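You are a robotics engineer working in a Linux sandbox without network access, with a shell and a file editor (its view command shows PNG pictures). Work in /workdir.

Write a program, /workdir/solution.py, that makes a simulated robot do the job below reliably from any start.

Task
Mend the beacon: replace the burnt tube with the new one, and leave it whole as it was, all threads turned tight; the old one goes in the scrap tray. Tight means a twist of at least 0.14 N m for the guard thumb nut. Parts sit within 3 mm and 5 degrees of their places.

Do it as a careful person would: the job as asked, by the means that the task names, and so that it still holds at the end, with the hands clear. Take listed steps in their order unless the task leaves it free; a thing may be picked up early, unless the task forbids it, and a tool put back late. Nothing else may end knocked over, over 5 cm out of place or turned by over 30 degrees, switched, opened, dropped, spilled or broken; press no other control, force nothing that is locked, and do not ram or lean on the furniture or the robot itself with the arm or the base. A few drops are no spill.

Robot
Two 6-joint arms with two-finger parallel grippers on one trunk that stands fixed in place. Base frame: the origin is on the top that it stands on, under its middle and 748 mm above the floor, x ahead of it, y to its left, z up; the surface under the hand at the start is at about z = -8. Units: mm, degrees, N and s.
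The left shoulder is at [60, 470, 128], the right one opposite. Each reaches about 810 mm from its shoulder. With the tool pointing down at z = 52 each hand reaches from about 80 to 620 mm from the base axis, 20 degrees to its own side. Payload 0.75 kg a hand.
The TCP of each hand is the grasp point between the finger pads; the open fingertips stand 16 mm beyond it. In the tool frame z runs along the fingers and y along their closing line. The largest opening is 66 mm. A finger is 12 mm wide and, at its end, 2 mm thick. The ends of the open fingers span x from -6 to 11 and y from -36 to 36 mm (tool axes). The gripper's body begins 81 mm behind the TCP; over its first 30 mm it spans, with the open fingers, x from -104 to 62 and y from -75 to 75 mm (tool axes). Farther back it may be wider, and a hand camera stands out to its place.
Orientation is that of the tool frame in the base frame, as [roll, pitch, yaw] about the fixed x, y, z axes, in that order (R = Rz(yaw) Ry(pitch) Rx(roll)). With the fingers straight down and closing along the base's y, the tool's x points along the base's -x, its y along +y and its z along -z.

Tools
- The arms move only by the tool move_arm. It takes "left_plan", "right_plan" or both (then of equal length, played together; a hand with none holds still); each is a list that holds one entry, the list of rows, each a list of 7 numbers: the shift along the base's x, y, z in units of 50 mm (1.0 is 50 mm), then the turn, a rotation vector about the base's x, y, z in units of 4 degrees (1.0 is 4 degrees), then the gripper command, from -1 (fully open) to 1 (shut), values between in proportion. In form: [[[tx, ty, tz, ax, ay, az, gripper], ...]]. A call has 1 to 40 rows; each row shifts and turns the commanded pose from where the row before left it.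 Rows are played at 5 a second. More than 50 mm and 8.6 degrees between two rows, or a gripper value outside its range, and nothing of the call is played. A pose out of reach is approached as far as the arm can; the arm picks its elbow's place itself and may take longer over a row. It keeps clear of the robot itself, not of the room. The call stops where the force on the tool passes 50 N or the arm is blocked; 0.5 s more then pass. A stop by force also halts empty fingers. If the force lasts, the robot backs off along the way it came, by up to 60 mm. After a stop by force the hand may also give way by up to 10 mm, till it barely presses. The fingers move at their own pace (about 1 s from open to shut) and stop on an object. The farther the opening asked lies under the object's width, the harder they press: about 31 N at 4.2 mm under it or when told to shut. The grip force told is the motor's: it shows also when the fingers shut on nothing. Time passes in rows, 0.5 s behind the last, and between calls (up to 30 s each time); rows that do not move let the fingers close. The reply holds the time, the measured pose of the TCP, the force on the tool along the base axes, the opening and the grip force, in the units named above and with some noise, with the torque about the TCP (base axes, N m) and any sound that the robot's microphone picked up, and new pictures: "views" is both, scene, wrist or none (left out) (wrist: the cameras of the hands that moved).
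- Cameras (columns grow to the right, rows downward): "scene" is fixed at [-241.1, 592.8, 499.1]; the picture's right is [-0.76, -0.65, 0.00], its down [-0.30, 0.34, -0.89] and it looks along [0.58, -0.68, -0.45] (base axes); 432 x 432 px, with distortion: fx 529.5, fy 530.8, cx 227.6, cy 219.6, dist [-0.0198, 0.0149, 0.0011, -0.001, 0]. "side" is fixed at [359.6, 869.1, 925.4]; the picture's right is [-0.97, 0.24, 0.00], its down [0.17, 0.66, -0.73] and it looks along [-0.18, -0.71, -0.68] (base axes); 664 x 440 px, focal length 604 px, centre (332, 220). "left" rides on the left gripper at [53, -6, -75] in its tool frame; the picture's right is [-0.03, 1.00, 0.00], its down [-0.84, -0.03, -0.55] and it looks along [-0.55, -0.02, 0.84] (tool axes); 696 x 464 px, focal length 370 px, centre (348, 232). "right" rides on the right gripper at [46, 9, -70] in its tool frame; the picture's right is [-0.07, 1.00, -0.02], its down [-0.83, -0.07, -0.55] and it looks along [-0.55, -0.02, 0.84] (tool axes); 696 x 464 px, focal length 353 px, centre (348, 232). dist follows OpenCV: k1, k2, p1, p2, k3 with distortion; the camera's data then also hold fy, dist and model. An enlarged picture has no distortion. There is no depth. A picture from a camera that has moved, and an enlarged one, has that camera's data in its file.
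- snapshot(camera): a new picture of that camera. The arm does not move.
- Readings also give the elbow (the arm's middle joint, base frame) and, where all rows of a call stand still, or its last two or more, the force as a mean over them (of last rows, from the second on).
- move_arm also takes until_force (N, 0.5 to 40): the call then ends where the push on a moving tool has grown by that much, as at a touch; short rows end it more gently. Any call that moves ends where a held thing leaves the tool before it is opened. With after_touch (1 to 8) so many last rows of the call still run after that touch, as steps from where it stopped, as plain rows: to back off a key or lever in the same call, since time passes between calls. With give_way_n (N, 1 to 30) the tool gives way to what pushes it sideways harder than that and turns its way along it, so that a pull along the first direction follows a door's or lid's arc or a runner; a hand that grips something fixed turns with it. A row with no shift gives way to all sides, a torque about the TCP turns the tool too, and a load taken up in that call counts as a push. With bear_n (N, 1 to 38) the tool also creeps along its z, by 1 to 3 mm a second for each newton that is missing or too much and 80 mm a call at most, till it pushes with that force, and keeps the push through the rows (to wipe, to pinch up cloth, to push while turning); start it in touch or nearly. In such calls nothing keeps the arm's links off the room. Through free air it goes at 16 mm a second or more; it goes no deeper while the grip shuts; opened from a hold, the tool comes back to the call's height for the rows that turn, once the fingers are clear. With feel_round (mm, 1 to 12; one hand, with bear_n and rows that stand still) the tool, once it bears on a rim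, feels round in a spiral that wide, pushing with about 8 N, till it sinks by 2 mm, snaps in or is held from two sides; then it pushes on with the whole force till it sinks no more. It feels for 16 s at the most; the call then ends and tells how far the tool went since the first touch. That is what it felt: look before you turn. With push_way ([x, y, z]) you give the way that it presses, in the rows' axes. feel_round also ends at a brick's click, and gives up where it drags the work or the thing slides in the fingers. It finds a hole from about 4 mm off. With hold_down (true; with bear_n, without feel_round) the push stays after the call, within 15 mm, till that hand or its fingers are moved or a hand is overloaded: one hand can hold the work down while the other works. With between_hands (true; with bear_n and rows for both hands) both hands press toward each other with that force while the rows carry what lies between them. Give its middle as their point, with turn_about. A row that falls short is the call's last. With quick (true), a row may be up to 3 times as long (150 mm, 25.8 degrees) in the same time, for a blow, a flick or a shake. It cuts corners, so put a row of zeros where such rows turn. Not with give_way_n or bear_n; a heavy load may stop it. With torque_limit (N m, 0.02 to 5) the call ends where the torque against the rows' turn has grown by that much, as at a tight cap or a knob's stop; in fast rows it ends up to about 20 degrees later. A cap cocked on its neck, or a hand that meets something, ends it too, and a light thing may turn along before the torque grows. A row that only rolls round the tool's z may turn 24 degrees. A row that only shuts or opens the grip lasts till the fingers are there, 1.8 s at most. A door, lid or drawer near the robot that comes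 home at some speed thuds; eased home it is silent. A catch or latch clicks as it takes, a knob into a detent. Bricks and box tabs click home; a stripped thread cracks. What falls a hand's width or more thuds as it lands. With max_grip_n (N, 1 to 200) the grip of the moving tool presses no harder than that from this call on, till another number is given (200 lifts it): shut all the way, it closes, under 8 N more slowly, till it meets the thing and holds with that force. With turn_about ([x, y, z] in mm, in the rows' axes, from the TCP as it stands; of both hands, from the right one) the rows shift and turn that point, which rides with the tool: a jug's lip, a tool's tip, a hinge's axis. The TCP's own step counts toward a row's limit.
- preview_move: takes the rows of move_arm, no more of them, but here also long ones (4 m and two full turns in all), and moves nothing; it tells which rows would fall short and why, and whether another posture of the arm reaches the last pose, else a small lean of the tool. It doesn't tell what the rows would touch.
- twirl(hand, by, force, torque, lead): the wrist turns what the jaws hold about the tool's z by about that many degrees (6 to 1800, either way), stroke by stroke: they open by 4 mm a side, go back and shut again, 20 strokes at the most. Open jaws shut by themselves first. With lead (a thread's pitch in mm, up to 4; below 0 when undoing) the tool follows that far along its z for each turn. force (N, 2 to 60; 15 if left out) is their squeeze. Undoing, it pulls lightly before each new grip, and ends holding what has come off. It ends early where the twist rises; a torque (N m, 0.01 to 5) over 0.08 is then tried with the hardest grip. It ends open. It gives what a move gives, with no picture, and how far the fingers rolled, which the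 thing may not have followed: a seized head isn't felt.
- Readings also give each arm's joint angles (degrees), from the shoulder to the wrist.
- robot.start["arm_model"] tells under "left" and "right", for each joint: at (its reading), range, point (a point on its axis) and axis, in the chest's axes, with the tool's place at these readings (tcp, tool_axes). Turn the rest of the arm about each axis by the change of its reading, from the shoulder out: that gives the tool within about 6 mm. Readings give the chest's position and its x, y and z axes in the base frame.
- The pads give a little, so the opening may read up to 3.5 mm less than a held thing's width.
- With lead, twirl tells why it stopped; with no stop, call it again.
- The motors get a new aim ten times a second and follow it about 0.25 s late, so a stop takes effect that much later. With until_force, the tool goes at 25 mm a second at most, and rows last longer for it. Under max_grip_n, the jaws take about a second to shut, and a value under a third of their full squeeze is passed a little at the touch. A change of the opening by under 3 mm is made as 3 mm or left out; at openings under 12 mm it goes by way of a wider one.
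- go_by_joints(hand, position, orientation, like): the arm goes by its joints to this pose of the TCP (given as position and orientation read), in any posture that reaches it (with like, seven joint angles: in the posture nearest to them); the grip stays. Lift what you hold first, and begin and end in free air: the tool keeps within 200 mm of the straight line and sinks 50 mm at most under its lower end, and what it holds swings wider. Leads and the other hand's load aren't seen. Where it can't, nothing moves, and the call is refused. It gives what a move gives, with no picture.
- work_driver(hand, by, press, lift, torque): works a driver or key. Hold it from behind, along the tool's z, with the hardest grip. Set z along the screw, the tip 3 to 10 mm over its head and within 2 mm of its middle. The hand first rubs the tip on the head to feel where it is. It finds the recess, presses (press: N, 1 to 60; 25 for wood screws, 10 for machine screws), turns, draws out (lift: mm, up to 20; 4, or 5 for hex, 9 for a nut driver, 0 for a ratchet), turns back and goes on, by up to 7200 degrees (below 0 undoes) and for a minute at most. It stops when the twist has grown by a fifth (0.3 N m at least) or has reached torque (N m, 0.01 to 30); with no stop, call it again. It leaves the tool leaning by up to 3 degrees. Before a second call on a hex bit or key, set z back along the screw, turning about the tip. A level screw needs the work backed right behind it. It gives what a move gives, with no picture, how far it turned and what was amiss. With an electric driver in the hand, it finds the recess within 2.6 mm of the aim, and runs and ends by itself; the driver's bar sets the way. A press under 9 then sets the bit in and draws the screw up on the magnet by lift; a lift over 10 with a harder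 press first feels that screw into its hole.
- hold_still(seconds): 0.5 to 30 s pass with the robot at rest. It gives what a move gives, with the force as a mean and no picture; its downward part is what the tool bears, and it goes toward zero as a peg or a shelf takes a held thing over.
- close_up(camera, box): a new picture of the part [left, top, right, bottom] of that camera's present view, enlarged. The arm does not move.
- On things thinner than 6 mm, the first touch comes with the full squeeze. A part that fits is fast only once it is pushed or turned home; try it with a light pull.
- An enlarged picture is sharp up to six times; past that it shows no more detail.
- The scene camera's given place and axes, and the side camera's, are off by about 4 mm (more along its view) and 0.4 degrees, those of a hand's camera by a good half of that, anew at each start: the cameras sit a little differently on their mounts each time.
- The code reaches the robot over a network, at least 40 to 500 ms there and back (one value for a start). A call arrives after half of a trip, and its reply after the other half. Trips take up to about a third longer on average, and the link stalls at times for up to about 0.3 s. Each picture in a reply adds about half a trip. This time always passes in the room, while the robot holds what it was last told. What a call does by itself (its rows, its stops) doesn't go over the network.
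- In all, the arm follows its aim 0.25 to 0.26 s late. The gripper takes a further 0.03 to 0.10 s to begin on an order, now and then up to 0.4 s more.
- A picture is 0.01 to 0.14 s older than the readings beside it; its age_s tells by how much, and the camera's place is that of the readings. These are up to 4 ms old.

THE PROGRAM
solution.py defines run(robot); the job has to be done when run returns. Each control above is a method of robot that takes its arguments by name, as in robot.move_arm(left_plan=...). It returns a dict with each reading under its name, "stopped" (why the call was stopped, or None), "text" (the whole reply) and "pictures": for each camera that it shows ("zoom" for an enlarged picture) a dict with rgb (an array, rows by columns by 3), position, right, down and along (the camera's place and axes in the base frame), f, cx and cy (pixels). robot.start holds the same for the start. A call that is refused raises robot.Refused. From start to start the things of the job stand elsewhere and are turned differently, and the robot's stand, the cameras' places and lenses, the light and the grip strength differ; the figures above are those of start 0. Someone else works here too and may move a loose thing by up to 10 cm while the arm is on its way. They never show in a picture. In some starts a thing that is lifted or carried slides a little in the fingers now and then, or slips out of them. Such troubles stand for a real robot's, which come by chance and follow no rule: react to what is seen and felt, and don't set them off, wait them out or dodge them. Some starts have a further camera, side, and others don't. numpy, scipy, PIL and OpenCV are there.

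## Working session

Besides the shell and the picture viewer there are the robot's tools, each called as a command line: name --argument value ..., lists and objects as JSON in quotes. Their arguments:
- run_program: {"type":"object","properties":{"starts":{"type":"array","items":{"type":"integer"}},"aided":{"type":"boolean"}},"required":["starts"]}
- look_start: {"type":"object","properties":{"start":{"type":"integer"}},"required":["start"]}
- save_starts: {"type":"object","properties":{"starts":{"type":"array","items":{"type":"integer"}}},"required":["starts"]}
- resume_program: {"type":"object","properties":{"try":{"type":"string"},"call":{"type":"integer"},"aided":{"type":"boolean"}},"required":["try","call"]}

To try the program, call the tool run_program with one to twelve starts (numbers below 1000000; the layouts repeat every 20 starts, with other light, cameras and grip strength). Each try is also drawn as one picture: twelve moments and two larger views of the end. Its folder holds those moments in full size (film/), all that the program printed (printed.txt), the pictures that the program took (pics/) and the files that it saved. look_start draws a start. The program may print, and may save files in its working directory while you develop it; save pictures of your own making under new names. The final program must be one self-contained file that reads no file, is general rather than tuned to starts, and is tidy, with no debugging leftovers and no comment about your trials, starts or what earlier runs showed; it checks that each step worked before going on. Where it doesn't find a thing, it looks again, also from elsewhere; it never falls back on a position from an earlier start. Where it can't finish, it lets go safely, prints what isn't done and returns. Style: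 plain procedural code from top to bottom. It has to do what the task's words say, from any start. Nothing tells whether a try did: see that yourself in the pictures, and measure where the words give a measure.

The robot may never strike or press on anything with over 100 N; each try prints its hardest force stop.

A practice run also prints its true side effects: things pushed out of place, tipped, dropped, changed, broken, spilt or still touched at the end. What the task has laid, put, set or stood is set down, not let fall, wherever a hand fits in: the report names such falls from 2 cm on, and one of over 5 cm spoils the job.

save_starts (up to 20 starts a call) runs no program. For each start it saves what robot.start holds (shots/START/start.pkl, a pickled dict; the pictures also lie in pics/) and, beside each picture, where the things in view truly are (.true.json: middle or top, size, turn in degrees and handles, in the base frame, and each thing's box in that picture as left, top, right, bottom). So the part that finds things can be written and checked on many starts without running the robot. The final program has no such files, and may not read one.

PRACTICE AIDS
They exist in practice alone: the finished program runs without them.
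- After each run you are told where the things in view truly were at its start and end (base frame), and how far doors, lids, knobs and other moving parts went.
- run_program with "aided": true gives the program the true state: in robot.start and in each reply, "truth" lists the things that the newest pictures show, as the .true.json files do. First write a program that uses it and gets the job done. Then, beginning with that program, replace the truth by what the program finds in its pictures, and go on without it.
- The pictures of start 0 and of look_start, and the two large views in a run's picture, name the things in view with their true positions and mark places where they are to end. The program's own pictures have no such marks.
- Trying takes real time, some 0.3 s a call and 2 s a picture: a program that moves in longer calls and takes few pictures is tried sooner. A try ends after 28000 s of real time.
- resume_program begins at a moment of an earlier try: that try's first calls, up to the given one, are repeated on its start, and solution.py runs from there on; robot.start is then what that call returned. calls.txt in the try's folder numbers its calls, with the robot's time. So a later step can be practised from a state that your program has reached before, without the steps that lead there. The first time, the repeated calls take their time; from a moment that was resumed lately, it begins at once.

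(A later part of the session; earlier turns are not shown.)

```bash
cd /workdir; mkdir -p dev; cat > dev/mont.py <<'E'
import pickle,numpy as np,cv2,json,glob,os
ims=[]
for s in range(0,21):
    d=pickle.load(open(f'shots/{s}/start.pkl','rb'))
    im=d['pictures']['scene']['rgb'].copy()
    cv2.putText(im,str(s),(5,20),0,0.7,(255,255,0),2)
    ims.append(cv2.resize(im,(432,432)))
    p=d['pictures']['scene']
    print(s,list(d['pictures']),p['rgb'].shape,p['position'],p['f'],d['left_position'],d['right_position'])
    th={}
    for f in glob.glob(f'shots/{s}/pics/*.true.json'):
        for t in json.load(open(f))['things']:
            th[(t['name'],tuple(t.get('centre',t.get('top'))))]=t
    for k,t in sorted(th.items()):
        print('    ',t['name'],t.get('centre',t.get('top')),t['size'],t['yaw'],t.get('tilt'),t.get('foot_top_z'))
for k in range(2):
    sub=ims[k*12:k*12+12]
    while len(sub)<12: sub.append(np.zeros_like(ims[0]))
    m=np.vstack([np.hstack(sub[i*4:i*4+4]) for i in range(3)])
    cv2.imwrite(f'dev/m{k}.png',m[:,:,::-1])
E
python3 dev/mont.py
```

```text
0 ['scene', 'right', 'left', 'side'] (432, 432, 3) [-241.1  592.8  499.1] 529.5 [364.0, 204.7, 213.0] [337.3, -94.8, 211.6]
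1 ['scene', 'right', 'left', 'side'] (432, 432, 3) [371.4 721.9 527. ] 510.8 [348.8, 47.8, 218.6] [440.5, -345.6, 221.0]
     alarm clock [495.0, -515.0, 72.0] [93.0, 53.0, 147.0] -116.0 4 [-3.0, 147.0]
     amber dome [228.0, -30.0, 69.0] [61.0, 61.0, 72.0] -59.0 0 [33.0, 105.0]
     beacon base [228.0, -30.0, 27.0] [154.0, 98.0, 55.0] -59.0 0 [-1.0, 54.0]
     guard thumb nut [199.0, 20.0, 46.0] [20.0, 20.0, 13.0] -59.0 0 [40.0, 53.0]
     guard thumb nut [258.0, -80.0, 46.0] [20.0, 20.0, 13.0] -59.0 0 [40.0, 53.0]
     leaflet [478.0, 108.0, 141.0] [449.0, 206.0, 283.0] -92.0 0 [-1.0, 283.0]
     new tube [269.0, 99.0, 14.0] [38.0, 38.0, 60.0] -37.0 103 [-14.0, 43.0]
     scrap [277.0, -273.0, 3.0] [127.0, 110.0] -95.0 None None
     scrap tray [277.0, -273.0, 16.0] [133.0, 116.0, 33.0] -95.0 0 [-1.0, 32.0]
     spare tube holder [266.0, 338.0, 9.0] [75.0, 75.0, 19.0] -55.0 0 [-1.0, 18.0]
     wire guard [228.0, -30.0, 82.0] [138.0, 74.0, 90.0] -59.0 0 [37.0, 127.0]
2 ['scene', 'right', 'left', 'side'] (432, 432, 3) [-250.9  810.5  479.8] 405.9 [394.6, 418.9, 291.6] [394.2, -469.4, 202.0]
     alarm clock [652.0, -440.0, 75.0] [91.0, 51.0, 155.0] -127.0 4 [-4.0, 154.0]
     amber dome [157.0, 206.0, 67.0] [61.0, 61.0, 71.0] -96.0 0 [32.0, 103.0]
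     beacon base [157.0, 206.0, 25.0] [153.0, 97.0, 54.0] -96.0 0 [-2.0, 52.0]
     fuse bin [490.0, 631.0, 65.0] [156.0, 237.0, 133.0] -90.0 0 [-2.0, 131.0]
     guard thumb nut [152.0, 148.0, 46.0] [20.0, 20.0, 13.0] 144.0 0 [39.0, 52.0]
     guard thumb nut [163.0, 263.0, 46.0] [20.0, 20.0, 13.0] 36.0 0 [40.0, 53.0]
     leaflet [521.0, 130.0, 134.0] [429.0, 197.0, 271.0] -86.0 0 [-2.0, 269.0]
     new tube [436.0, 444.0, 13.0] [38.0, 38.0, 59.0] -146.0 103 [-15.0, 41.0]
     scrap [406.0, -192.0, 2.0] [139.0, 102.0] -71.0 None None
     scrap tray [406.0, -192.0, 17.0] [146.0, 108.0, 38.0] -71.0 0 [-2.0, 36.0]
     spare tube holder [334.0, 418.0, 7.0] [74.0, 74.0, 19.0] -121.0 0 [-2.0, 17.0]
     wire guard [157.0, 206.0, 80.0] [137.0, 73.0, 89.0] -96.0 0 [36.0, 125.0]
3 ['scene', 'right', 'left', 'side'] (432, 432, 3) [527.4 708.2 516.4] 566.6 [338.5, 98.5, 224.0] [310.2, -169.6, 292.6]
     amber dome [241.0, 7.0, 66.0] [63.0, 63.0, 74.0] -76.0 0 [29.0, 103.0]
     beacon base [241.0, 7.0, 22.0] [159.0, 101.0, 56.0] -76.0 0 [-6.0, 50.0]
     guard thumb nut [226.0, 65.0, 44.0] [21.0, 21.0, 13.0] 96.0 0 [37.0, 51.0]
     guard thumb nut [255.0, -51.0, 44.0] [21.0, 21.0, 13.0] -10.0 0 [37.0, 51.0]
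     leaflet [469.0, 81.0, 121.0] [401.0, 184.0, 254.0] -99.0 0 [-6.0, 248.0]
     new tube [166.0, 282.0, 9.0] [39.0, 39.0, 62.0] -135.0 103 [-20.0, 39.0]
     scrap [284.0, -259.0, -2.0] [138.0, 101.0] -95.0 None None
     scrap tray [284.0, -259.0, 13.0] [144.0, 107.0, 37.0] -95.0 0 [-6.0, 31.0]
     spare tube holder [304.0, 351.0, 33.0] [77.0, 77.0, 19.0] -93.0 90 [-6.0, 71.0]
     wire guard [241.0, 7.0, 79.0] [142.0, 76.0, 92.0] -76.0 0 [33.0, 126.0]
4 ['scene', 'right', 'left', 'side'] (432, 432, 3) [-637.1  447.7  447.2] 432.1 [347.1, 436.5, 295.4] [394.1, -470.0, 201.4]
     alarm clock [662.0, -427.0, 71.0] [96.0, 57.0, 149.0] -59.0 3 [-5.0, 146.0]
     amber dome [151.0, 179.0, 68.0] [62.0, 62.0, 73.0] -29.0 0 [31.0, 104.0]
     beacon base [151.0, 179.0, 25.0] [156.0, 100.0, 56.0] -29.0 0 [-3.0, 53.0]
     fuse bin [355.0, 619.0, 58.0] [157.0, 224.0, 121.0] -77.0 0 [-3.0, 118.0]
     guard thumb nut [100.0, 207.0, 46.0] [20.0, 20.0, 13.0] -173.0 0 [40.0, 53.0]
     guard thumb nut [202.0, 150.0, 46.0] [20.0, 20.0, 13.0] 95.0 0 [40.0, 53.0]
     leaflet [463.0, 181.0, 126.0] [408.0, 187.0, 258.0] -75.0 0 [-3.0, 255.0]
     new tube [275.0, 251.0, 12.0] [39.0, 39.0, 61.0] -80.0 103 [-17.0, 41.0]
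     scrap [354.0, -195.0, 1.0] [138.0, 112.0] -94.0 None None
     scrap tray [354.0, -195.0, 15.0] [144.0, 118.0, 36.0] -94.0 0 [-3.0, 33.0]
     spare tube holder [247.0, 396.0, 7.0] [76.0, 76.0, 19.0] -123.0 0 [-3.0, 16.0]
     wire guard [151.0, 179.0, 81.0] [140.0, 75.0, 91.0] -29.0 0 [35.0, 126.0]
5 ['scene', 'right', 'left', 'side'] (432, 432, 3) [-222.8  572.6  399.8] 458.5 [323.9, 139.6, 221.1] [322.3, -140.4, 220.9]
     amber dome [249.0, 62.0, 64.0] [63.0, 63.0, 74.0] -127.0 0 [27.0, 101.0]
     beacon base [249.0, 62.0, 20.0] [158.0, 101.0, 56.0] -127.0 0 [-8.0, 49.0]
     guard thumb nut [213.0, 15.0, 42.0] [21.0, 21.0, 13.0] 9.0 0 [35.0, 49.0]
     guard thumb nut [286.0, 109.0, 42.0] [21.0, 21.0, 13.0] 128.0 0 [35.0, 48.0]
     leaflet [577.0, 49.0, 117.0] [394.0, 181.0, 249.0] -87.0 0 [-8.0, 241.0]
     new tube [408.0, 134.0, 8.0] [39.0, 39.0, 61.0] -33.0 103 [-22.0, 37.0]
     scrap [362.0, -290.0, -4.0] [142.0, 102.0] -95.0 None None
     scrap tray [362.0, -290.0, 10.0] [148.0, 108.0, 34.0] -95.0 0 [-8.0, 27.0]
     spare tube holder [392.0, 253.0, 2.0] [77.0, 77.0, 19.0] -88.0 0 [-8.0, 12.0]
     wire guard [249.0, 61.0, 77.0] [142.0, 76.0, 92.0] -127.0 0 [31.0, 123.0]
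6 ['scene', 'right', 'left', 'side'] (432, 432, 3) [-255.1  732.   465. ] 525.3 [280.1, 311.9, 334.8] [285.4, -20.2, 230.1]
     amber dome [175.0, 117.0, 69.0] [63.0, 63.0, 75.0] -92.0 0 [31.0, 106.0]
     beacon base [175.0, 117.0, 25.0] [160.0, 102.0, 57.0] -92.0 0 [-3.0, 53.0]
     fuse bin [519.0, 437.0, 54.0] [154.0, 238.0, 115.0] -85.0 0 [-3.0, 112.0]
     guard thumb nut [172.0, 57.0, 47.0] [21.0, 21.0, 14.0] 20.0 0 [40.0, 54.0]
     guard thumb nut [177.0, 177.0, 46.0] [21.0, 21.0, 14.0] -92.0 0 [39.0, 52.0]
     leaflet [453.0, -165.0, 128.0] [415.0, 190.0, 262.0] -101.0 0 [-3.0, 259.0]
     new tube [351.0, 322.0, 12.0] [40.0, 40.0, 62.0] 132.0 103 [-18.0, 42.0]
     scrap [215.0, -211.0, 0.0] [125.0, 99.0] 97.0 None None
     scrap tray [215.0, -211.0, 14.0] [131.0, 105.0, 34.0] 97.0 0 [-3.0, 30.0]
     spare tube holder [335.0, 176.0, 6.0] [77.0, 77.0, 19.0] -125.0 0 [-3.0, 16.0]
     wire guard [175.0, 117.0, 82.0] [143.0, 76.0, 93.0] -92.0 0 [36.0, 129.0]
7 ['scene', 'right', 'left', 'side'] (432, 432, 3) [ 96.7 890.8 413.3] 467.4 [329.2, 126.0, 216.7] [362.7, -204.9, 217.5]
     alarm clock [483.0, -538.0, 67.0] [106.0, 59.0, 144.0] -127.0 3 [-6.0, 141.0]
     amber dome [150.0, 5.0, 66.0] [62.0, 62.0, 73.0] -89.0 0 [30.0, 103.0]
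     beacon base [150.0, 5.0, 24.0] [156.0, 99.0, 55.0] -89.0 0 [-4.0, 51.0]
     guard thumb nut [149.0, 64.0, 44.0] [20.0, 20.0, 13.0] -89.0 0 [37.0, 50.0]
     guard thumb nut [150.0, -53.0, 44.0] [20.0, 20.0, 13.0] 51.0 0 [37.0, 51.0]
     leaflet [471.0, 151.0, 135.0] [440.0, 202.0, 278.0] -96.0 0 [-4.0, 274.0]
     new tube [215.0, 339.0, 11.0] [39.0, 39.0, 61.0] -177.0 103 [-18.0, 40.0]
     scrap [259.0, -253.0, 0.0] [140.0, 100.0] -105.0 None None
     scrap tray [259.0, -253.0, 13.0] [146.0, 106.0, 34.0] -105.0 0 [-4.0, 30.0]
     spare tube holder [312.0, 406.0, 34.0] [76.0, 76.0, 19.0] 140.0 90 [-4.0, 72.0]
     wire guard [150.0, 5.0, 80.0] [140.0, 75.0, 91.0] -89.0 0 [34.0, 125.0]
8 ['scene', 'right', 'left', 'side'] (432, 432, 3) [158.9 816.3 348.4] 601.5 [299.9, 189.4, 299.3] [280.7, -54.6, 233.9]
     amber dome [245.0, 81.0, 60.0] [61.0, 61.0, 72.0] -133.0 0 [24.0, 96.0]
     beacon base [245.0, 81.0, 18.0] [154.0, 98.0, 55.0] -133.0 0 [-9.0, 45.0]
     guard thumb nut [205.0, 39.0, 39.0] [20.0, 20.0, 13.0] 12.0 0 [33.0, 46.0]
     guard thumb nut [285.0, 123.0, 38.0] [20.0, 20.0, 13.0] -133.0 0 [31.0, 44.0]
     leaflet [550.0, 124.0, 128.0] [435.0, 199.0, 275.0] -94.0 0 [-9.0, 266.0]
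     new tube [259.0, 218.0, 6.0] [38.0, 38.0, 60.0] 60.0 103 [-23.0, 34.0]
     scrap [359.0, -204.0, -5.0] [141.0, 98.0] -88.0 None None
     scrap tray [359.0, -204.0, 10.0] [147.0, 103.0, 38.0] -88.0 0 [-9.0, 29.0]
     spare tube holder [374.0, 439.0, 0.0] [75.0, 75.0, 19.0] -133.0 0 [-9.0, 9.0]
     wire guard [245.0, 81.0, 73.0] [138.0, 74.0, 90.0] -133.0 0 [29.0, 118.0]
9 ['scene', 'right', 'left', 'side'] (432, 432, 3) [-550.3  978.4  677.8] 539.0 [338.2, 400.4, 307.9] [286.1, 6.7, 216.6]
     amber dome [133.0, 111.0, 67.0] [61.0, 61.0, 72.0] -99.0 0 [31.0, 103.0]
     beacon base [133.0, 111.0, 25.0] [154.0, 98.0, 55.0] -99.0 0 [-2.0, 53.0]
     fuse bin [527.0, 412.0, 63.0] [139.0, 254.0, 131.0] -102.0 0 [-2.0, 129.0]
     guard thumb nut [124.0, 54.0, 45.0] [20.0, 20.0, 13.0] -99.0 0 [38.0, 52.0]
     guard thumb nut [142.0, 168.0, 46.0] [20.0, 20.0, 13.0] 169.0 0 [39.0, 52.0]
     leaflet [476.0, -161.0, 127.0] [408.0, 187.0, 258.0] -95.0 0 [-2.0, 255.0]
     new tube [264.0, -72.0, 13.0] [38.0, 38.0, 60.0] -158.0 103 [-16.0, 41.0]
     scrap [146.0, -209.0, 2.0] [131.0, 99.0] -74.0 None None
     scrap tray [146.0, -209.0, 14.0] [137.0, 105.0, 33.0] -74.0 0 [-2.0, 31.0]
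     spare tube holder [352.0, 215.0, 7.0] [75.0, 75.0, 19.0] -148.0 0 [-2.0, 16.0]
     wire guard [133.0, 111.0, 81.0] [138.0, 74.0, 90.0] -99.0 0 [36.0, 125.0]
10 ['scene', 'right', 'left', 'side'] (432, 432, 3) [ 80.8 792.2 366.2] 545.1 [284.5, 211.4, 297.2] [346.5, -59.6, 255.3]
     amber dome [288.0, 93.0, 73.0] [66.0, 66.0, 77.0] -123.0 0 [34.0, 111.0]
     beacon base [287.0, 93.0, 27.0] [165.0, 105.0, 59.0] -120.0 0 [-2.0, 57.0]
     guard thumb nut [255.0, 40.0, 50.0] [22.0, 22.0, 14.0] -166.0 0 [43.0, 57.0]
     guard thumb nut [318.0, 147.0, 49.0] [22.0, 22.0, 14.0] -120.0 0 [42.0, 56.0]
     leaflet [512.0, -22.0, 139.0] [445.0, 204.0, 281.0] -107.0 0 [-2.0, 279.0]
     new tube [275.0, 222.0, 14.0] [41.0, 41.0, 64.0] -46.0 103 [-17.0, 45.0]
     scrap [229.0, -145.0, 2.0] [137.0, 99.0] -171.0 None None
     scrap tray [229.0, -145.0, 14.0] [143.0, 104.0, 32.0] -171.0 0 [-2.0, 30.0]
     spare tube holder [380.0, 284.0, 8.0] [80.0, 80.0, 20.0] -45.0 0 [-2.0, 18.0]
     wire guard [287.0, 93.0, 87.0] [148.0, 79.0, 96.0] -120.0 0 [39.0, 135.0]
11 ['scene', 'right', 'left', 'side'] (432, 432, 3) [ 429.9 1291.9  506.6] 578.0 [364.4, 445.7, 251.0] [394.2, -470.3, 201.6]
     alarm clock [438.0, -503.0, 68.0] [99.0, 59.0, 145.0] -100.0 3 [-6.0, 142.0]
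     amber dome [186.0, 166.0, 67.0] [63.0, 63.0, 74.0] -29.0 0 [31.0, 104.0]
     beacon base [186.0, 166.0, 24.0] [158.0, 101.0, 56.0] -29.0 0 [-4.0, 52.0]
     fuse bin [562.0, 530.0, 59.0] [140.0, 253.0, 126.0] -97.0 0 [-4.0, 122.0]
     guard thumb nut [134.0, 195.0, 46.0] [21.0, 21.0, 13.0] 172.0 0 [39.0, 53.0]
     guard thumb nut [238.0, 137.0, 45.0] [21.0, 21.0, 13.0] 85.0 0 [38.0, 52.0]
     new tube [339.0, 210.0, 11.0] [39.0, 39.0, 61.0] 33.0 103 [-18.0, 41.0]
     scrap [249.0, -52.0, 0.0] [125.0, 102.0] -121.0 None None
     spare tube holder [365.0, 357.0, 6.0] [77.0, 77.0, 19.0] -71.0 0 [-4.0, 15.0]
     wire guard [186.0, 166.0, 81.0] [142.0, 76.0, 92.0] -29.0 0 [35.0, 127.0]
12 ['scene', 'right', 'left', 'side'] (432, 432, 3) [-810.3  814.4  498. ] 572.3 [304.3, 444.5, 322.0] [394.5, -469.5, 201.5]
     alarm clock [649.0, -322.0, 75.0] [97.0, 54.0, 163.0] -82.0 4 [-8.0, 158.0]
     amber dome [226.0, 201.0, 64.0] [62.0, 62.0, 73.0] -91.0 0 [28.0, 101.0]
     beacon base [226.0, 201.0, 22.0] [156.0, 99.0, 55.0] -91.0 0 [-6.0, 49.0]
     fuse bin [440.0, 617.0, 54.0] [149.0, 218.0, 119.0] -95.0 0 [-6.0, 113.0]
     guard thumb nut [225.0, 143.0, 44.0] [20.0, 20.0, 13.0] -55.0 0 [37.0, 50.0]
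     guard thumb nut [228.0, 260.0, 42.0] [20.0, 20.0, 13.0] -91.0 0 [35.0, 48.0]
     new tube [234.0, 480.0, 9.0] [39.0, 39.0, 60.0] 42.0 103 [-20.0, 38.0]
     scrap [193.0, 9.0, -2.0] [136.0, 98.0] -158.0 None None
     spare tube holder [290.0, 399.0, 32.0] [76.0, 76.0, 19.0] -138.0 90 [-6.0, 70.0]
     wire guard [226.0, 201.0, 78.0] [140.0, 75.0, 91.0] -91.0 0 [32.0, 123.0]
13 ['scene', 'right', 'left', 'side'] (432, 432, 3) [106.8 850.6 543.9] 487.4 [315.4, 158.3, 232.5] [328.4, -125.8, 232.0]
     amber dome [201.0, 54.0, 69.0] [64.0, 64.0, 75.0] -129.0 0 [32.0, 106.0]
     beacon base [201.0, 54.0, 25.0] [160.0, 102.0, 57.0] -129.0 0 [-3.0, 54.0]
     guard thumb nut [163.0, 7.0, 46.0] [21.0, 21.0, 14.0] -129.0 0 [39.0, 53.0]
     guard thumb nut [239.0, 101.0, 46.0] [21.0, 21.0, 14.0] -129.0 0 [39.0, 53.0]
     leaflet [567.0, -15.0, 135.0] [437.0, 201.0, 276.0] -94.0 0 [-3.0, 273.0]
     new tube [186.0, 321.0, 12.0] [40.0, 40.0, 62.0] 42.0 103 [-17.0, 42.0]
     scrap [381.0, -252.0, 1.0] [137.0, 104.0] -86.0 None None
     scrap tray [381.0, -252.0, 15.0] [143.0, 110.0, 35.0] -86.0 0 [-3.0, 32.0]
     spare tube holder [452.0, 353.0, 36.0] [78.0, 78.0, 19.0] -52.0 90 [-3.0, 74.0]
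     wire guard [201.0, 54.0, 83.0] [143.0, 77.0, 93.0] -129.0 0 [36.0, 129.0]
14 ['scene', 'right', 'left', 'side'] (432, 432, 3) [ -44.3 1057.   590.8] 589.6 [294.5, 298.6, 323.6] [300.4, -468.9, 324.2]
     alarm clock [546.0, -604.0, 67.0] [96.0, 53.0, 145.0] -112.0 4 [-8.0, 141.0]
     amber dome [299.0, 184.0, 69.0] [65.0, 65.0, 76.0] -96.0 0 [30.0, 107.0]
     beacon base [298.0, 183.0, 24.0] [164.0, 104.0, 58.0] -96.0 0 [-5.0, 53.0]
     guard thumb nut [291.0, 121.0, 45.0] [21.0, 21.0, 14.0] -96.0 0 [38.0, 52.0]
     guard thumb nut [305.0, 244.0, 47.0] [21.0, 21.0, 14.0] 127.0 0 [40.0, 53.0]
     new tube [369.0, -46.0, 11.0] [41.0, 41.0, 64.0] -76.0 103 [-20.0, 41.0]
     scrap [305.0, -173.0, -2.0] [132.0, 97.0] -64.0 None None
     scrap tray [305.0, -173.0, 11.0] [138.0, 103.0, 32.0] -64.0 0 [-5.0, 27.0]
     spare tube holder [478.0, 242.0, 5.0] [79.0, 79.0, 20.0] -123.0 0 [-5.0, 15.0]
     wire guard [298.0, 183.0, 83.0] [147.0, 78.0, 95.0] -96.0 0 [35.0, 130.0]
15 ['scene', 'right', 'left', 'side'] (432, 432, 3) [-706.6  801.7  399.8] 583.8 [300.2, 187.9, 297.3] [334.2, -108.2, 224.7]
     alarm clock [384.0, -496.0, 77.0] [103.0, 57.0, 164.0] -122.0 4 [-6.0, 161.0]
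     amber dome [160.0, 47.0, 68.0] [63.0, 63.0, 74.0] -65.0 0 [31.0, 105.0]
     beacon base [161.0, 46.0, 24.0] [159.0, 101.0, 56.0] -65.0 0 [-4.0, 52.0]
     guard thumb nut [135.0, 100.0, 46.0] [21.0, 21.0, 13.0] -108.0 0 [39.0, 52.0]
     guard thumb nut [186.0, -8.0, 45.0] [21.0, 21.0, 13.0] 107.0 0 [38.0, 52.0]
     leaflet [380.0, -4.0, 131.0] [428.0, 196.0, 270.0] -91.0 0 [-4.0, 266.0]
     new tube [26.0, 241.0, 11.0] [39.0, 39.0, 62.0] -116.0 103 [-18.0, 41.0]
     scrap [186.0, -234.0, 0.0] [130.0, 107.0] -89.0 None None
     scrap tray [186.0, -234.0, 15.0] [136.0, 113.0, 37.0] -89.0 0 [-4.0, 33.0]
     spare tube holder [267.0, 336.0, 35.0] [77.0, 77.0, 19.0] -23.0 90 [-4.0, 73.0]
     wire guard [160.0, 47.0, 81.0] [142.0, 76.0, 92.0] -65.0 0 [35.0, 128.0]
16 ['scene', 'right', 'left', 'side'] (432, 432, 3) [-510.4  432.4  373.3] 521.3 [317.0, 273.7, 275.0] [287.0, -8.6, 216.0]
     amber dome [218.0, 113.0, 67.0] [62.0, 62.0, 73.0] -48.0 0 [31.0, 103.0]
     beacon base [218.0, 113.0, 24.0] [156.0, 99.0, 55.0] -48.0 0 [-3.0, 52.0]
     fuse bin [336.0, 659.0, 63.0] [156.0, 223.0, 133.0] -128.0 0 [-3.0, 130.0]
     guard thumb nut [179.0, 156.0, 45.0] [20.0, 20.0, 13.0] -37.0 0 [39.0, 52.0]
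     guard thumb nut [258.0, 70.0, 46.0] [20.0, 20.0, 13.0] 98.0 0 [39.0, 52.0]
     leaflet [470.0, 123.0, 132.0] [429.0, 197.0, 271.0] -76.0 0 [-3.0, 268.0]
     new tube [128.0, 241.0, 12.0] [39.0, 39.0, 60.0] -72.0 103 [-17.0, 40.0]
     scrap [345.0, -169.0, 1.0] [133.0, 110.0] -81.0 None None
     scrap tray [345.0, -169.0, 14.0] [139.0, 116.0, 35.0] -81.0 0 [-3.0, 32.0]
     spare tube holder [234.0, 424.0, 6.0] [75.0, 75.0, 19.0] -100.0 0 [-3.0, 15.0]
     wire guard [218.0, 113.0, 80.0] [140.0, 74.0, 91.0] -48.0 0 [35.0, 125.0]
17 ['scene', 'right', 'left', 'side'] (432, 432, 3) [-284.5  641.7  392.3] 481.8 [350.8, 36.8, 225.7] [320.1, -269.6, 274.0]
     alarm clock [516.0, -434.0, 71.0] [98.0, 52.0, 155.0] -66.0 4 [-7.0, 150.0]
     amber dome [252.0, -43.0, 67.0] [63.0, 63.0, 74.0] -84.0 0 [30.0, 104.0]
     beacon base [252.0, -43.0, 23.0] [159.0, 101.0, 57.0] -84.0 0 [-5.0, 51.0]
     guard thumb nut [246.0, 17.0, 46.0] [21.0, 21.0, 14.0] -19.0 0 [39.0, 53.0]
     guard thumb nut [258.0, -102.0, 45.0] [21.0, 21.0, 14.0] -142.0 0 [39.0, 52.0]
     leaflet [472.0, 129.0, 132.0] [435.0, 199.0, 275.0] -87.0 0 [-5.0, 270.0]
     new tube [141.0, 142.0, 10.0] [40.0, 40.0, 62.0] 124.0 103 [-19.0, 40.0]
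     scrap [343.0, -207.0, -1.0] [127.0, 103.0] -78.0 None None
     scrap tray [343.0, -207.0, 12.0] [132.0, 109.0, 35.0] -78.0 0 [-5.0, 30.0]
     spare tube holder [293.0, 387.0, 5.0] [77.0, 77.0, 19.0] -80.0 0 [-5.0, 14.0]
     wire guard [252.0, -43.0, 80.0] [143.0, 76.0, 93.0] -84.0 0 [34.0, 127.0]
18 ['scene', 'right', 'left', 'side'] (432, 432, 3) [-298.9 -604.6  429.4] 453.0 [311.2, 168.5, 272.0] [345.8, -58.4, 215.5]
     amber dome [208.0, 59.0, 65.0] [61.0, 61.0, 71.0] -45.0 0 [30.0, 101.0]
     beacon base [208.0, 59.0, 23.0] [153.0, 97.0, 54.0] -45.0 0 [-4.0, 50.0]
     fuse bin [543.0, 412.0, 62.0] [143.0, 234.0, 132.0] -87.0 0 [-4.0, 128.0]
     guard thumb nut [168.0, 100.0, 43.0] [20.0, 20.0, 13.0] -45.0 0 [37.0, 49.0]
     guard thumb nut [249.0, 18.0, 43.0] [20.0, 20.0, 13.0] -45.0 0 [37.0, 49.0]
     leaflet [579.0, -47.0, 135.0] [440.0, 202.0, 278.0] -90.0 0 [-4.0, 274.0]
     new tube [400.0, 43.0, 11.0] [38.0, 38.0, 59.0] -44.0 103 [-17.0, 39.0]
     scrap [318.0, -140.0, 0.0] [143.0, 107.0] -84.0 None None
     scrap tray [318.0, -140.0, 14.0] [150.0, 114.0, 35.0] -84.0 0 [-4.0, 31.0]
     spare tube holder [309.0, 200.0, 33.0] [74.0, 74.0, 19.0] -18.0 90 [-4.0, 70.0]
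     wire guard [208.0, 59.0, 78.0] [137.0, 73.0, 89.0] -45.0 0 [34.0, 123.0]
19 ['scene', 'right', 'left', 'side'] (432, 432, 3) [-211.9  846.2  462. ] 542.1 [297.5, 192.4, 293.2] [341.4, -79.9, 218.3]
     amber dome [207.0, 67.0, 69.0] [62.0, 62.0, 73.0] -116.0 0 [32.0, 105.0]
     beacon base [207.0, 67.0, 26.0] [156.0, 99.0, 55.0] -116.0 0 [-2.0, 54.0]
     guard thumb nut [181.0, 14.0, 47.0] [20.0, 20.0, 13.0] -98.0 0 [40.0, 54.0]
     guard thumb nut [232.0, 120.0, 46.0] [20.0, 20.0, 13.0] -116.0 0 [39.0, 53.0]
     leaflet [433.0, -11.0, 129.0] [414.0, 190.0, 262.0] -104.0 0 [-2.0, 260.0]
     new tube [317.0, 387.0, 13.0] [39.0, 39.0, 60.0] -135.0 103 [-15.0, 42.0]
     scrap [204.0, -252.0, 2.0] [139.0, 112.0] -109.0 None None
     scrap tray [204.0, -252.0, 15.0] [145.0, 118.0, 34.0] -109.0 0 [-2.0, 32.0]
     spare tube holder [317.0, 250.0, 36.0] [75.0, 75.0, 19.0] -168.0 90 [-2.0, 74.0]
     wire guard [207.0, 67.0, 82.0] [140.0, 75.0, 91.0] -116.0 0 [37.0, 127.0]
20 ['scene', 'right', 'left', 'side'] (432, 432, 3) [-300.9  573.4  452.2] 509.3 [292.5, 199.9, 263.7] [343.1, -75.3, 233.7]
```

View /workdir/dev/m0.png

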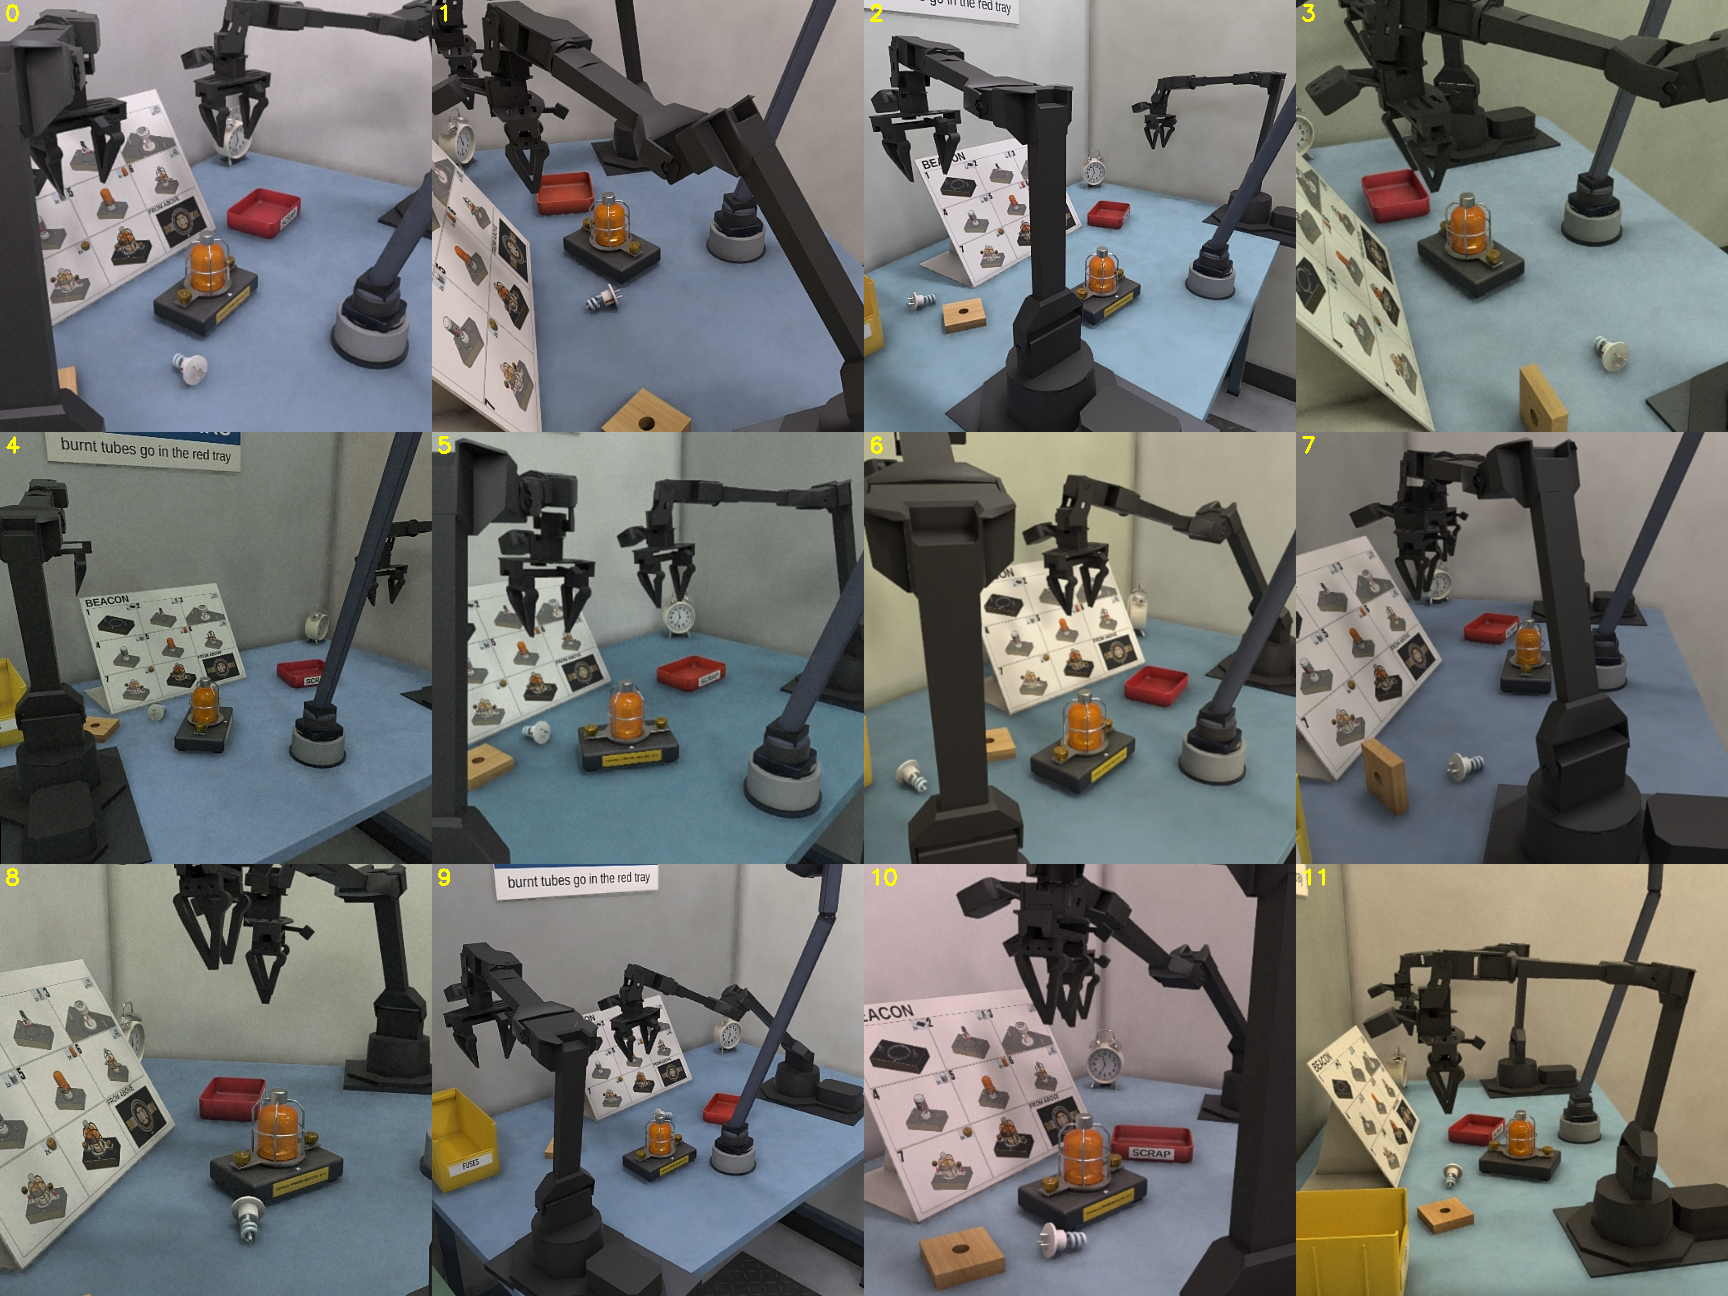

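View /workdir/dev/m1.png

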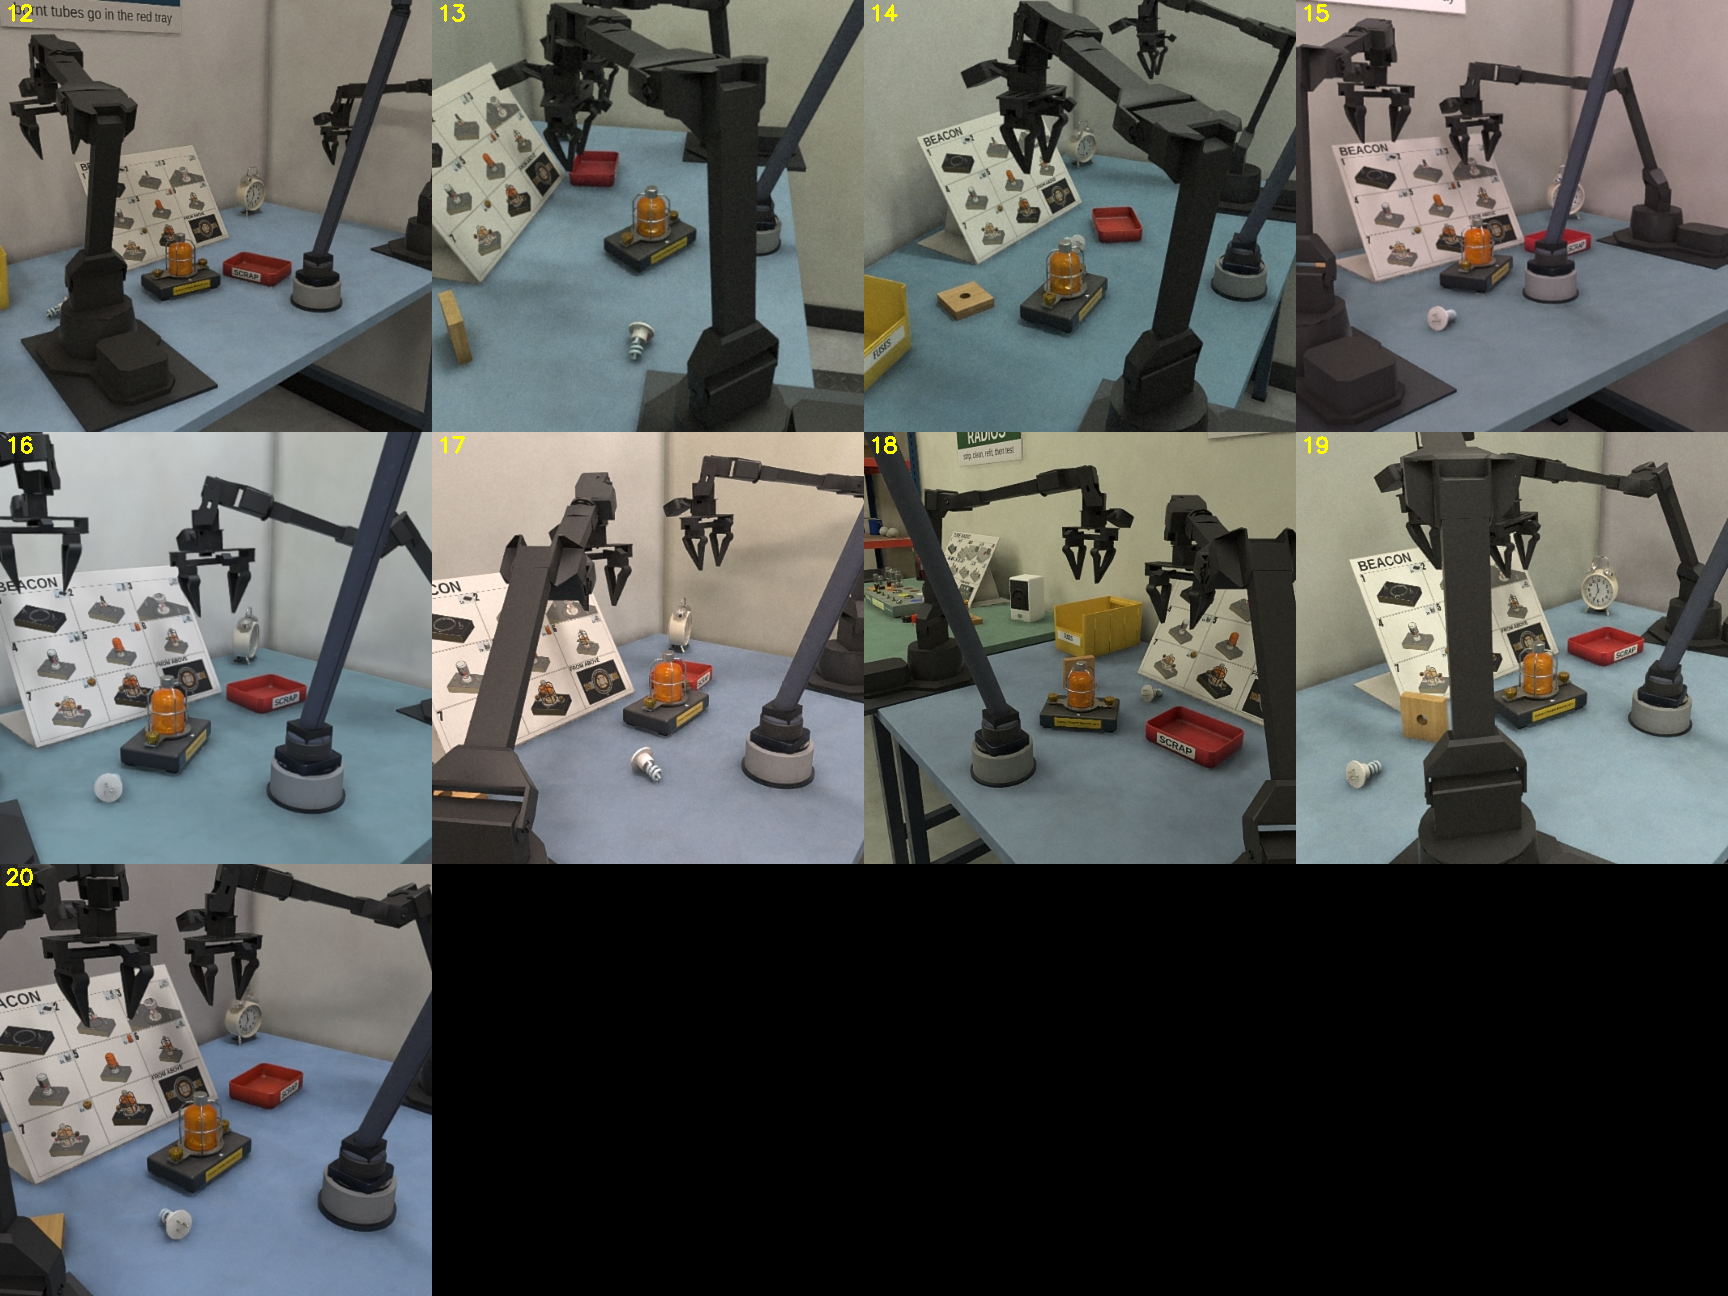

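```bash
cd /workdir; cat > solution.py <<'E'
def run(robot):
    print(robot.start.get('truth'))
    for box in ([0,130,110,240],[70,140,142,212],[130,140,202,212],[20,195,92,267],[85,185,157,257],[140,175,212,247],[35,245,107,317],[110,240,220,350],[85,335,130,380]):
        r=robot.close_up(camera='scene',box=box)
        z=r['pictures']['zoom']
        print(z['rgb'].shape,{k:v for k,v in z.items() if k!='rgb'})
    print(r)
E
```

```text
(no output)
```

run_program --starts '[16]' --aided true

```text
start 16: the program ran to its end; ended at 2 s after 9 calls; force stops 0; side effects: none; picture: runs/004_start16/film.png
truly, at the start (base frame, mm): beacon base middle [218.0, 113.0, 24.0], turned -48.0 degrees; new tube middle [128.0, 241.0, 12.0], turned -72.0 degrees; amber dome middle [218.0, 113.0, 67.0], turned -48.0 degrees; wire guard middle [218.0, 113.0, 80.0], turned -48.0 degrees; guard thumb nut middle [179.0, 156.0, 45.0], turned -37.0 degrees; guard thumb nut middle [258.0, 70.0, 46.0], turned 98.0 degrees; scrap top [345.0, -169.0, 1.0], turned -81.0 degrees; leaflet middle [470.0, 123.0, 132.0], turned -76.0 degrees; scrap tray middle [345.0, -169.0, 14.0], turned -81.0 degrees; spare tube holder middle [234.0, 424.0, 6.0], turned -100.0 degrees; fuse bin middle [336.0, 659.0, 63.0], turned -128.0 degrees
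truly, at the end (base frame, mm): beacon base middle [218.0, 113.0, 24.0], turned -48.0 degrees; new tube middle [128.0, 241.0, 12.0], turned -72.0 degrees; amber dome middle [218.0, 113.0, 67.0], turned -48.0 degrees; wire guard middle [218.0, 113.0, 80.0], turned -48.0 degrees; guard thumb nut middle [179.0, 156.0, 45.0], turned -37.0 degrees; guard thumb nut middle [258.0, 70.0, 46.0], turned 98.0 degrees; scrap top [345.0, -169.0, 1.0], turned -81.0 degrees; leaflet middle [470.0, 123.0, 132.0], turned -76.0 degrees; scrap tray middle [345.0, -169.0, 14.0], turned -81.0 degrees; spare tube holder middle [234.0, 424.0, 6.0], turned -100.0 degrees; fuse bin middle [336.0, 659.0, 63.0], turned -128.0 degrees
.0], 'size': [62.0, 62.0, 73.0], 'yaw': -48.0, 'tilt': 0, 'foot_top_z': [31.0, 103.0]}, {'name': 'wire guard', 'centre': [218.0, 113.0, 80.0], 'size': [140.0, 74.0, 91.0], 'yaw': -48.0, 'tilt': 0, 'foot_top_z': [35.0, 125.0]}, {'name': 'guard thumb nut', 'centre': [179.0, 156.0, 45.0], 'size': [20.0, 20.0, 13.0], 'yaw': -37.0, 'tilt': 0, 'foot_top_z': [39.0, 52.0]}, {'name': 'guard thumb nut', 'centre': [258.0, 70.0, 46.0], 'size': [20.0, 20.0, 13.0], 'yaw': 98.0, 'tilt': 0, 'foot_top_z': [39.0, 52.0]}, {'name': 'scrap', 'top': [345.0, -169.0, 1.0], 'size': [133.0, 110.0], 'yaw': -81.0}, {'name': 'leaflet', 'centre': [470.0, 123.0, 132.0], 'size': [429.0, 197.0, 271.0], 'yaw': -76.0, 'tilt': 0, 'foot_top_z': [-3.0, 268.0]}, {'name': 'scrap tray', 'centre': [345.0, -169.0, 14.0], 'size': [139.0, 116.0, 35.0], 'yaw': -81.0, 'tilt': 0, 'foot_top_z': [-3.0, 32.0]}, {'name': 'spare tube holder', 'centre': [234.0, 424.0, 6.0], 'size': [75.0, 75.0, 19.0], 'yaw': -100.0, 'tilt': 0, 'foot_top_z': [-3.0, 15.0]}, {'name': 'fuse bin', 'centre': [336.0, 659.0, 63.0], 'size': [156.0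, 223.0, 133.0], 'yaw': -128.0, 'tilt': 0, 'foot_top_z': [-3.0, 130.0], 'handles': [[250.0, 725.0, 66.0]]}], 'pictures': {'zoom': {'position': array([-510.4,  432.4,  373.3]), 'right': array([-0.4836, -0.8753,  0.    ]), 'down': array([-0.2323,  0.1284, -0.9641]), 'along': array([ 0.8439, -0.4663, -0.2655]), 'f': 4890.4, 'cx': 1203.9, 'cy': -1025.7, 'age_s': 0.022, 'rgb': array([[[ 98, 121, 130],
        [ 96, 120, 128],
        [ 97, 119, 127],
        ...,
        [ 30,  38,  42],
        [ 30,  38,  42],
        [ 31,  39,  44]],

       [[ 96, 120, 128],
        [ 96, 119, 128],
        [ 97, 119, 128],
        ...,
        [ 29,  38,  42],
        [ 30,  38,  42],
        [ 30,  39,  43]],

       [[ 96, 119, 128],
        [ 97, 120, 129],
        [ 97, 119, 128],
        ...,
        [ 32,  41,  44],
        [ 31,  40,  43],
        [ 32,  41,  44]],

       ...,

       [[104, 130, 140],
        [103, 129, 139],
        [103, 128, 138],
        ...,
        [102, 127, 137],
        [101, 126, 136],
        [101, 126, 136]],

       [[103, 129, 139],
        [102, 129, 138],
        [103, 129, 138],
        ...,
        [101, 126, 136],
        [101, 126, 136],
        [102, 127, 137]],

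       [[102, 127, 136],
        [102, 127, 136],
        [103, 129, 138],
        ...,
        [100, 126, 135],
        [102, 127, 137],
        [102, 127, 137]]], shape=(432, 432, 3), dtype=uint8)}}}
```

```bash
cd /workdir; ls -R runs/004_start16; cat runs/004_start16/calls.txt; cat > dev/tile.py <<'E'
import sys,cv2,numpy as np
out=sys.argv[1]; n=int(sys.argv[2]); fs=sys.argv[3:]
import os
sc=float(os.environ.get('SC',1))
ims=[cv2.imread(f) for f in fs]
ims=[cv2.resize(i,None,fx=sc,fy=sc,interpolation=cv2.INTER_AREA) for i in ims]
h=max(i.shape[0] for i in ims); w=max(i.shape[1] for i in ims)
rows=(len(ims)+n-1)//n
m=np.zeros((rows*h,n*w,3),np.uint8)
for k,(i,f) in enumerate(zip(ims,fs)):
    cv2.putText(i,os.path.basename(f)[:-4],(3,14),0,0.45,(0,255,255),1)
    m[k//n*h:k//n*h+i.shape[0],k%n*w:k%n*w+i.shape[1]]=i
cv2.imwrite(out,m)
E
python3 dev/tile.py dev/t.png 3 runs/004_start16/pics/*zoom*.png
```

```text
runs/004_start16:
calls.txt
film
film.png
pics
printed.txt
solution.py

runs/004_start16/film:
00_0s.png
01_0s.png
02_0s.png
03_0s.png
04_0s.png
05_0s.png
06_2s.png
07_2s.png
08_2s.png
09_2s.png
10_2s.png
11_2s.png

runs/004_start16/pics:
000_left.json
000_left.png
000_right.json
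000_right.png
000_scene.json
000_scene.png
000_side.json
000_side.png
001_zoom.json
001_zoom.png
002_zoom.json
002_zoom.png
003_zoom.json
003_zoom.png
004_zoom.json
004_zoom.png
005_zoom.json
005_zoom.png
006_zoom.json
006_zoom.png
007_zoom.json
007_zoom.png
008_zoom.json
008_zoom.png
009_zoom.json
009_zoom.png
1 0.1 s close_up
2 0.4 s close_up
3 0.6 s close_up
4 0.9 s close_up
5 1.1 s close_up
6 1.4 s close_up
7 1.7 s close_up
8 1.9 s close_up
9 2.2 s close_up
```

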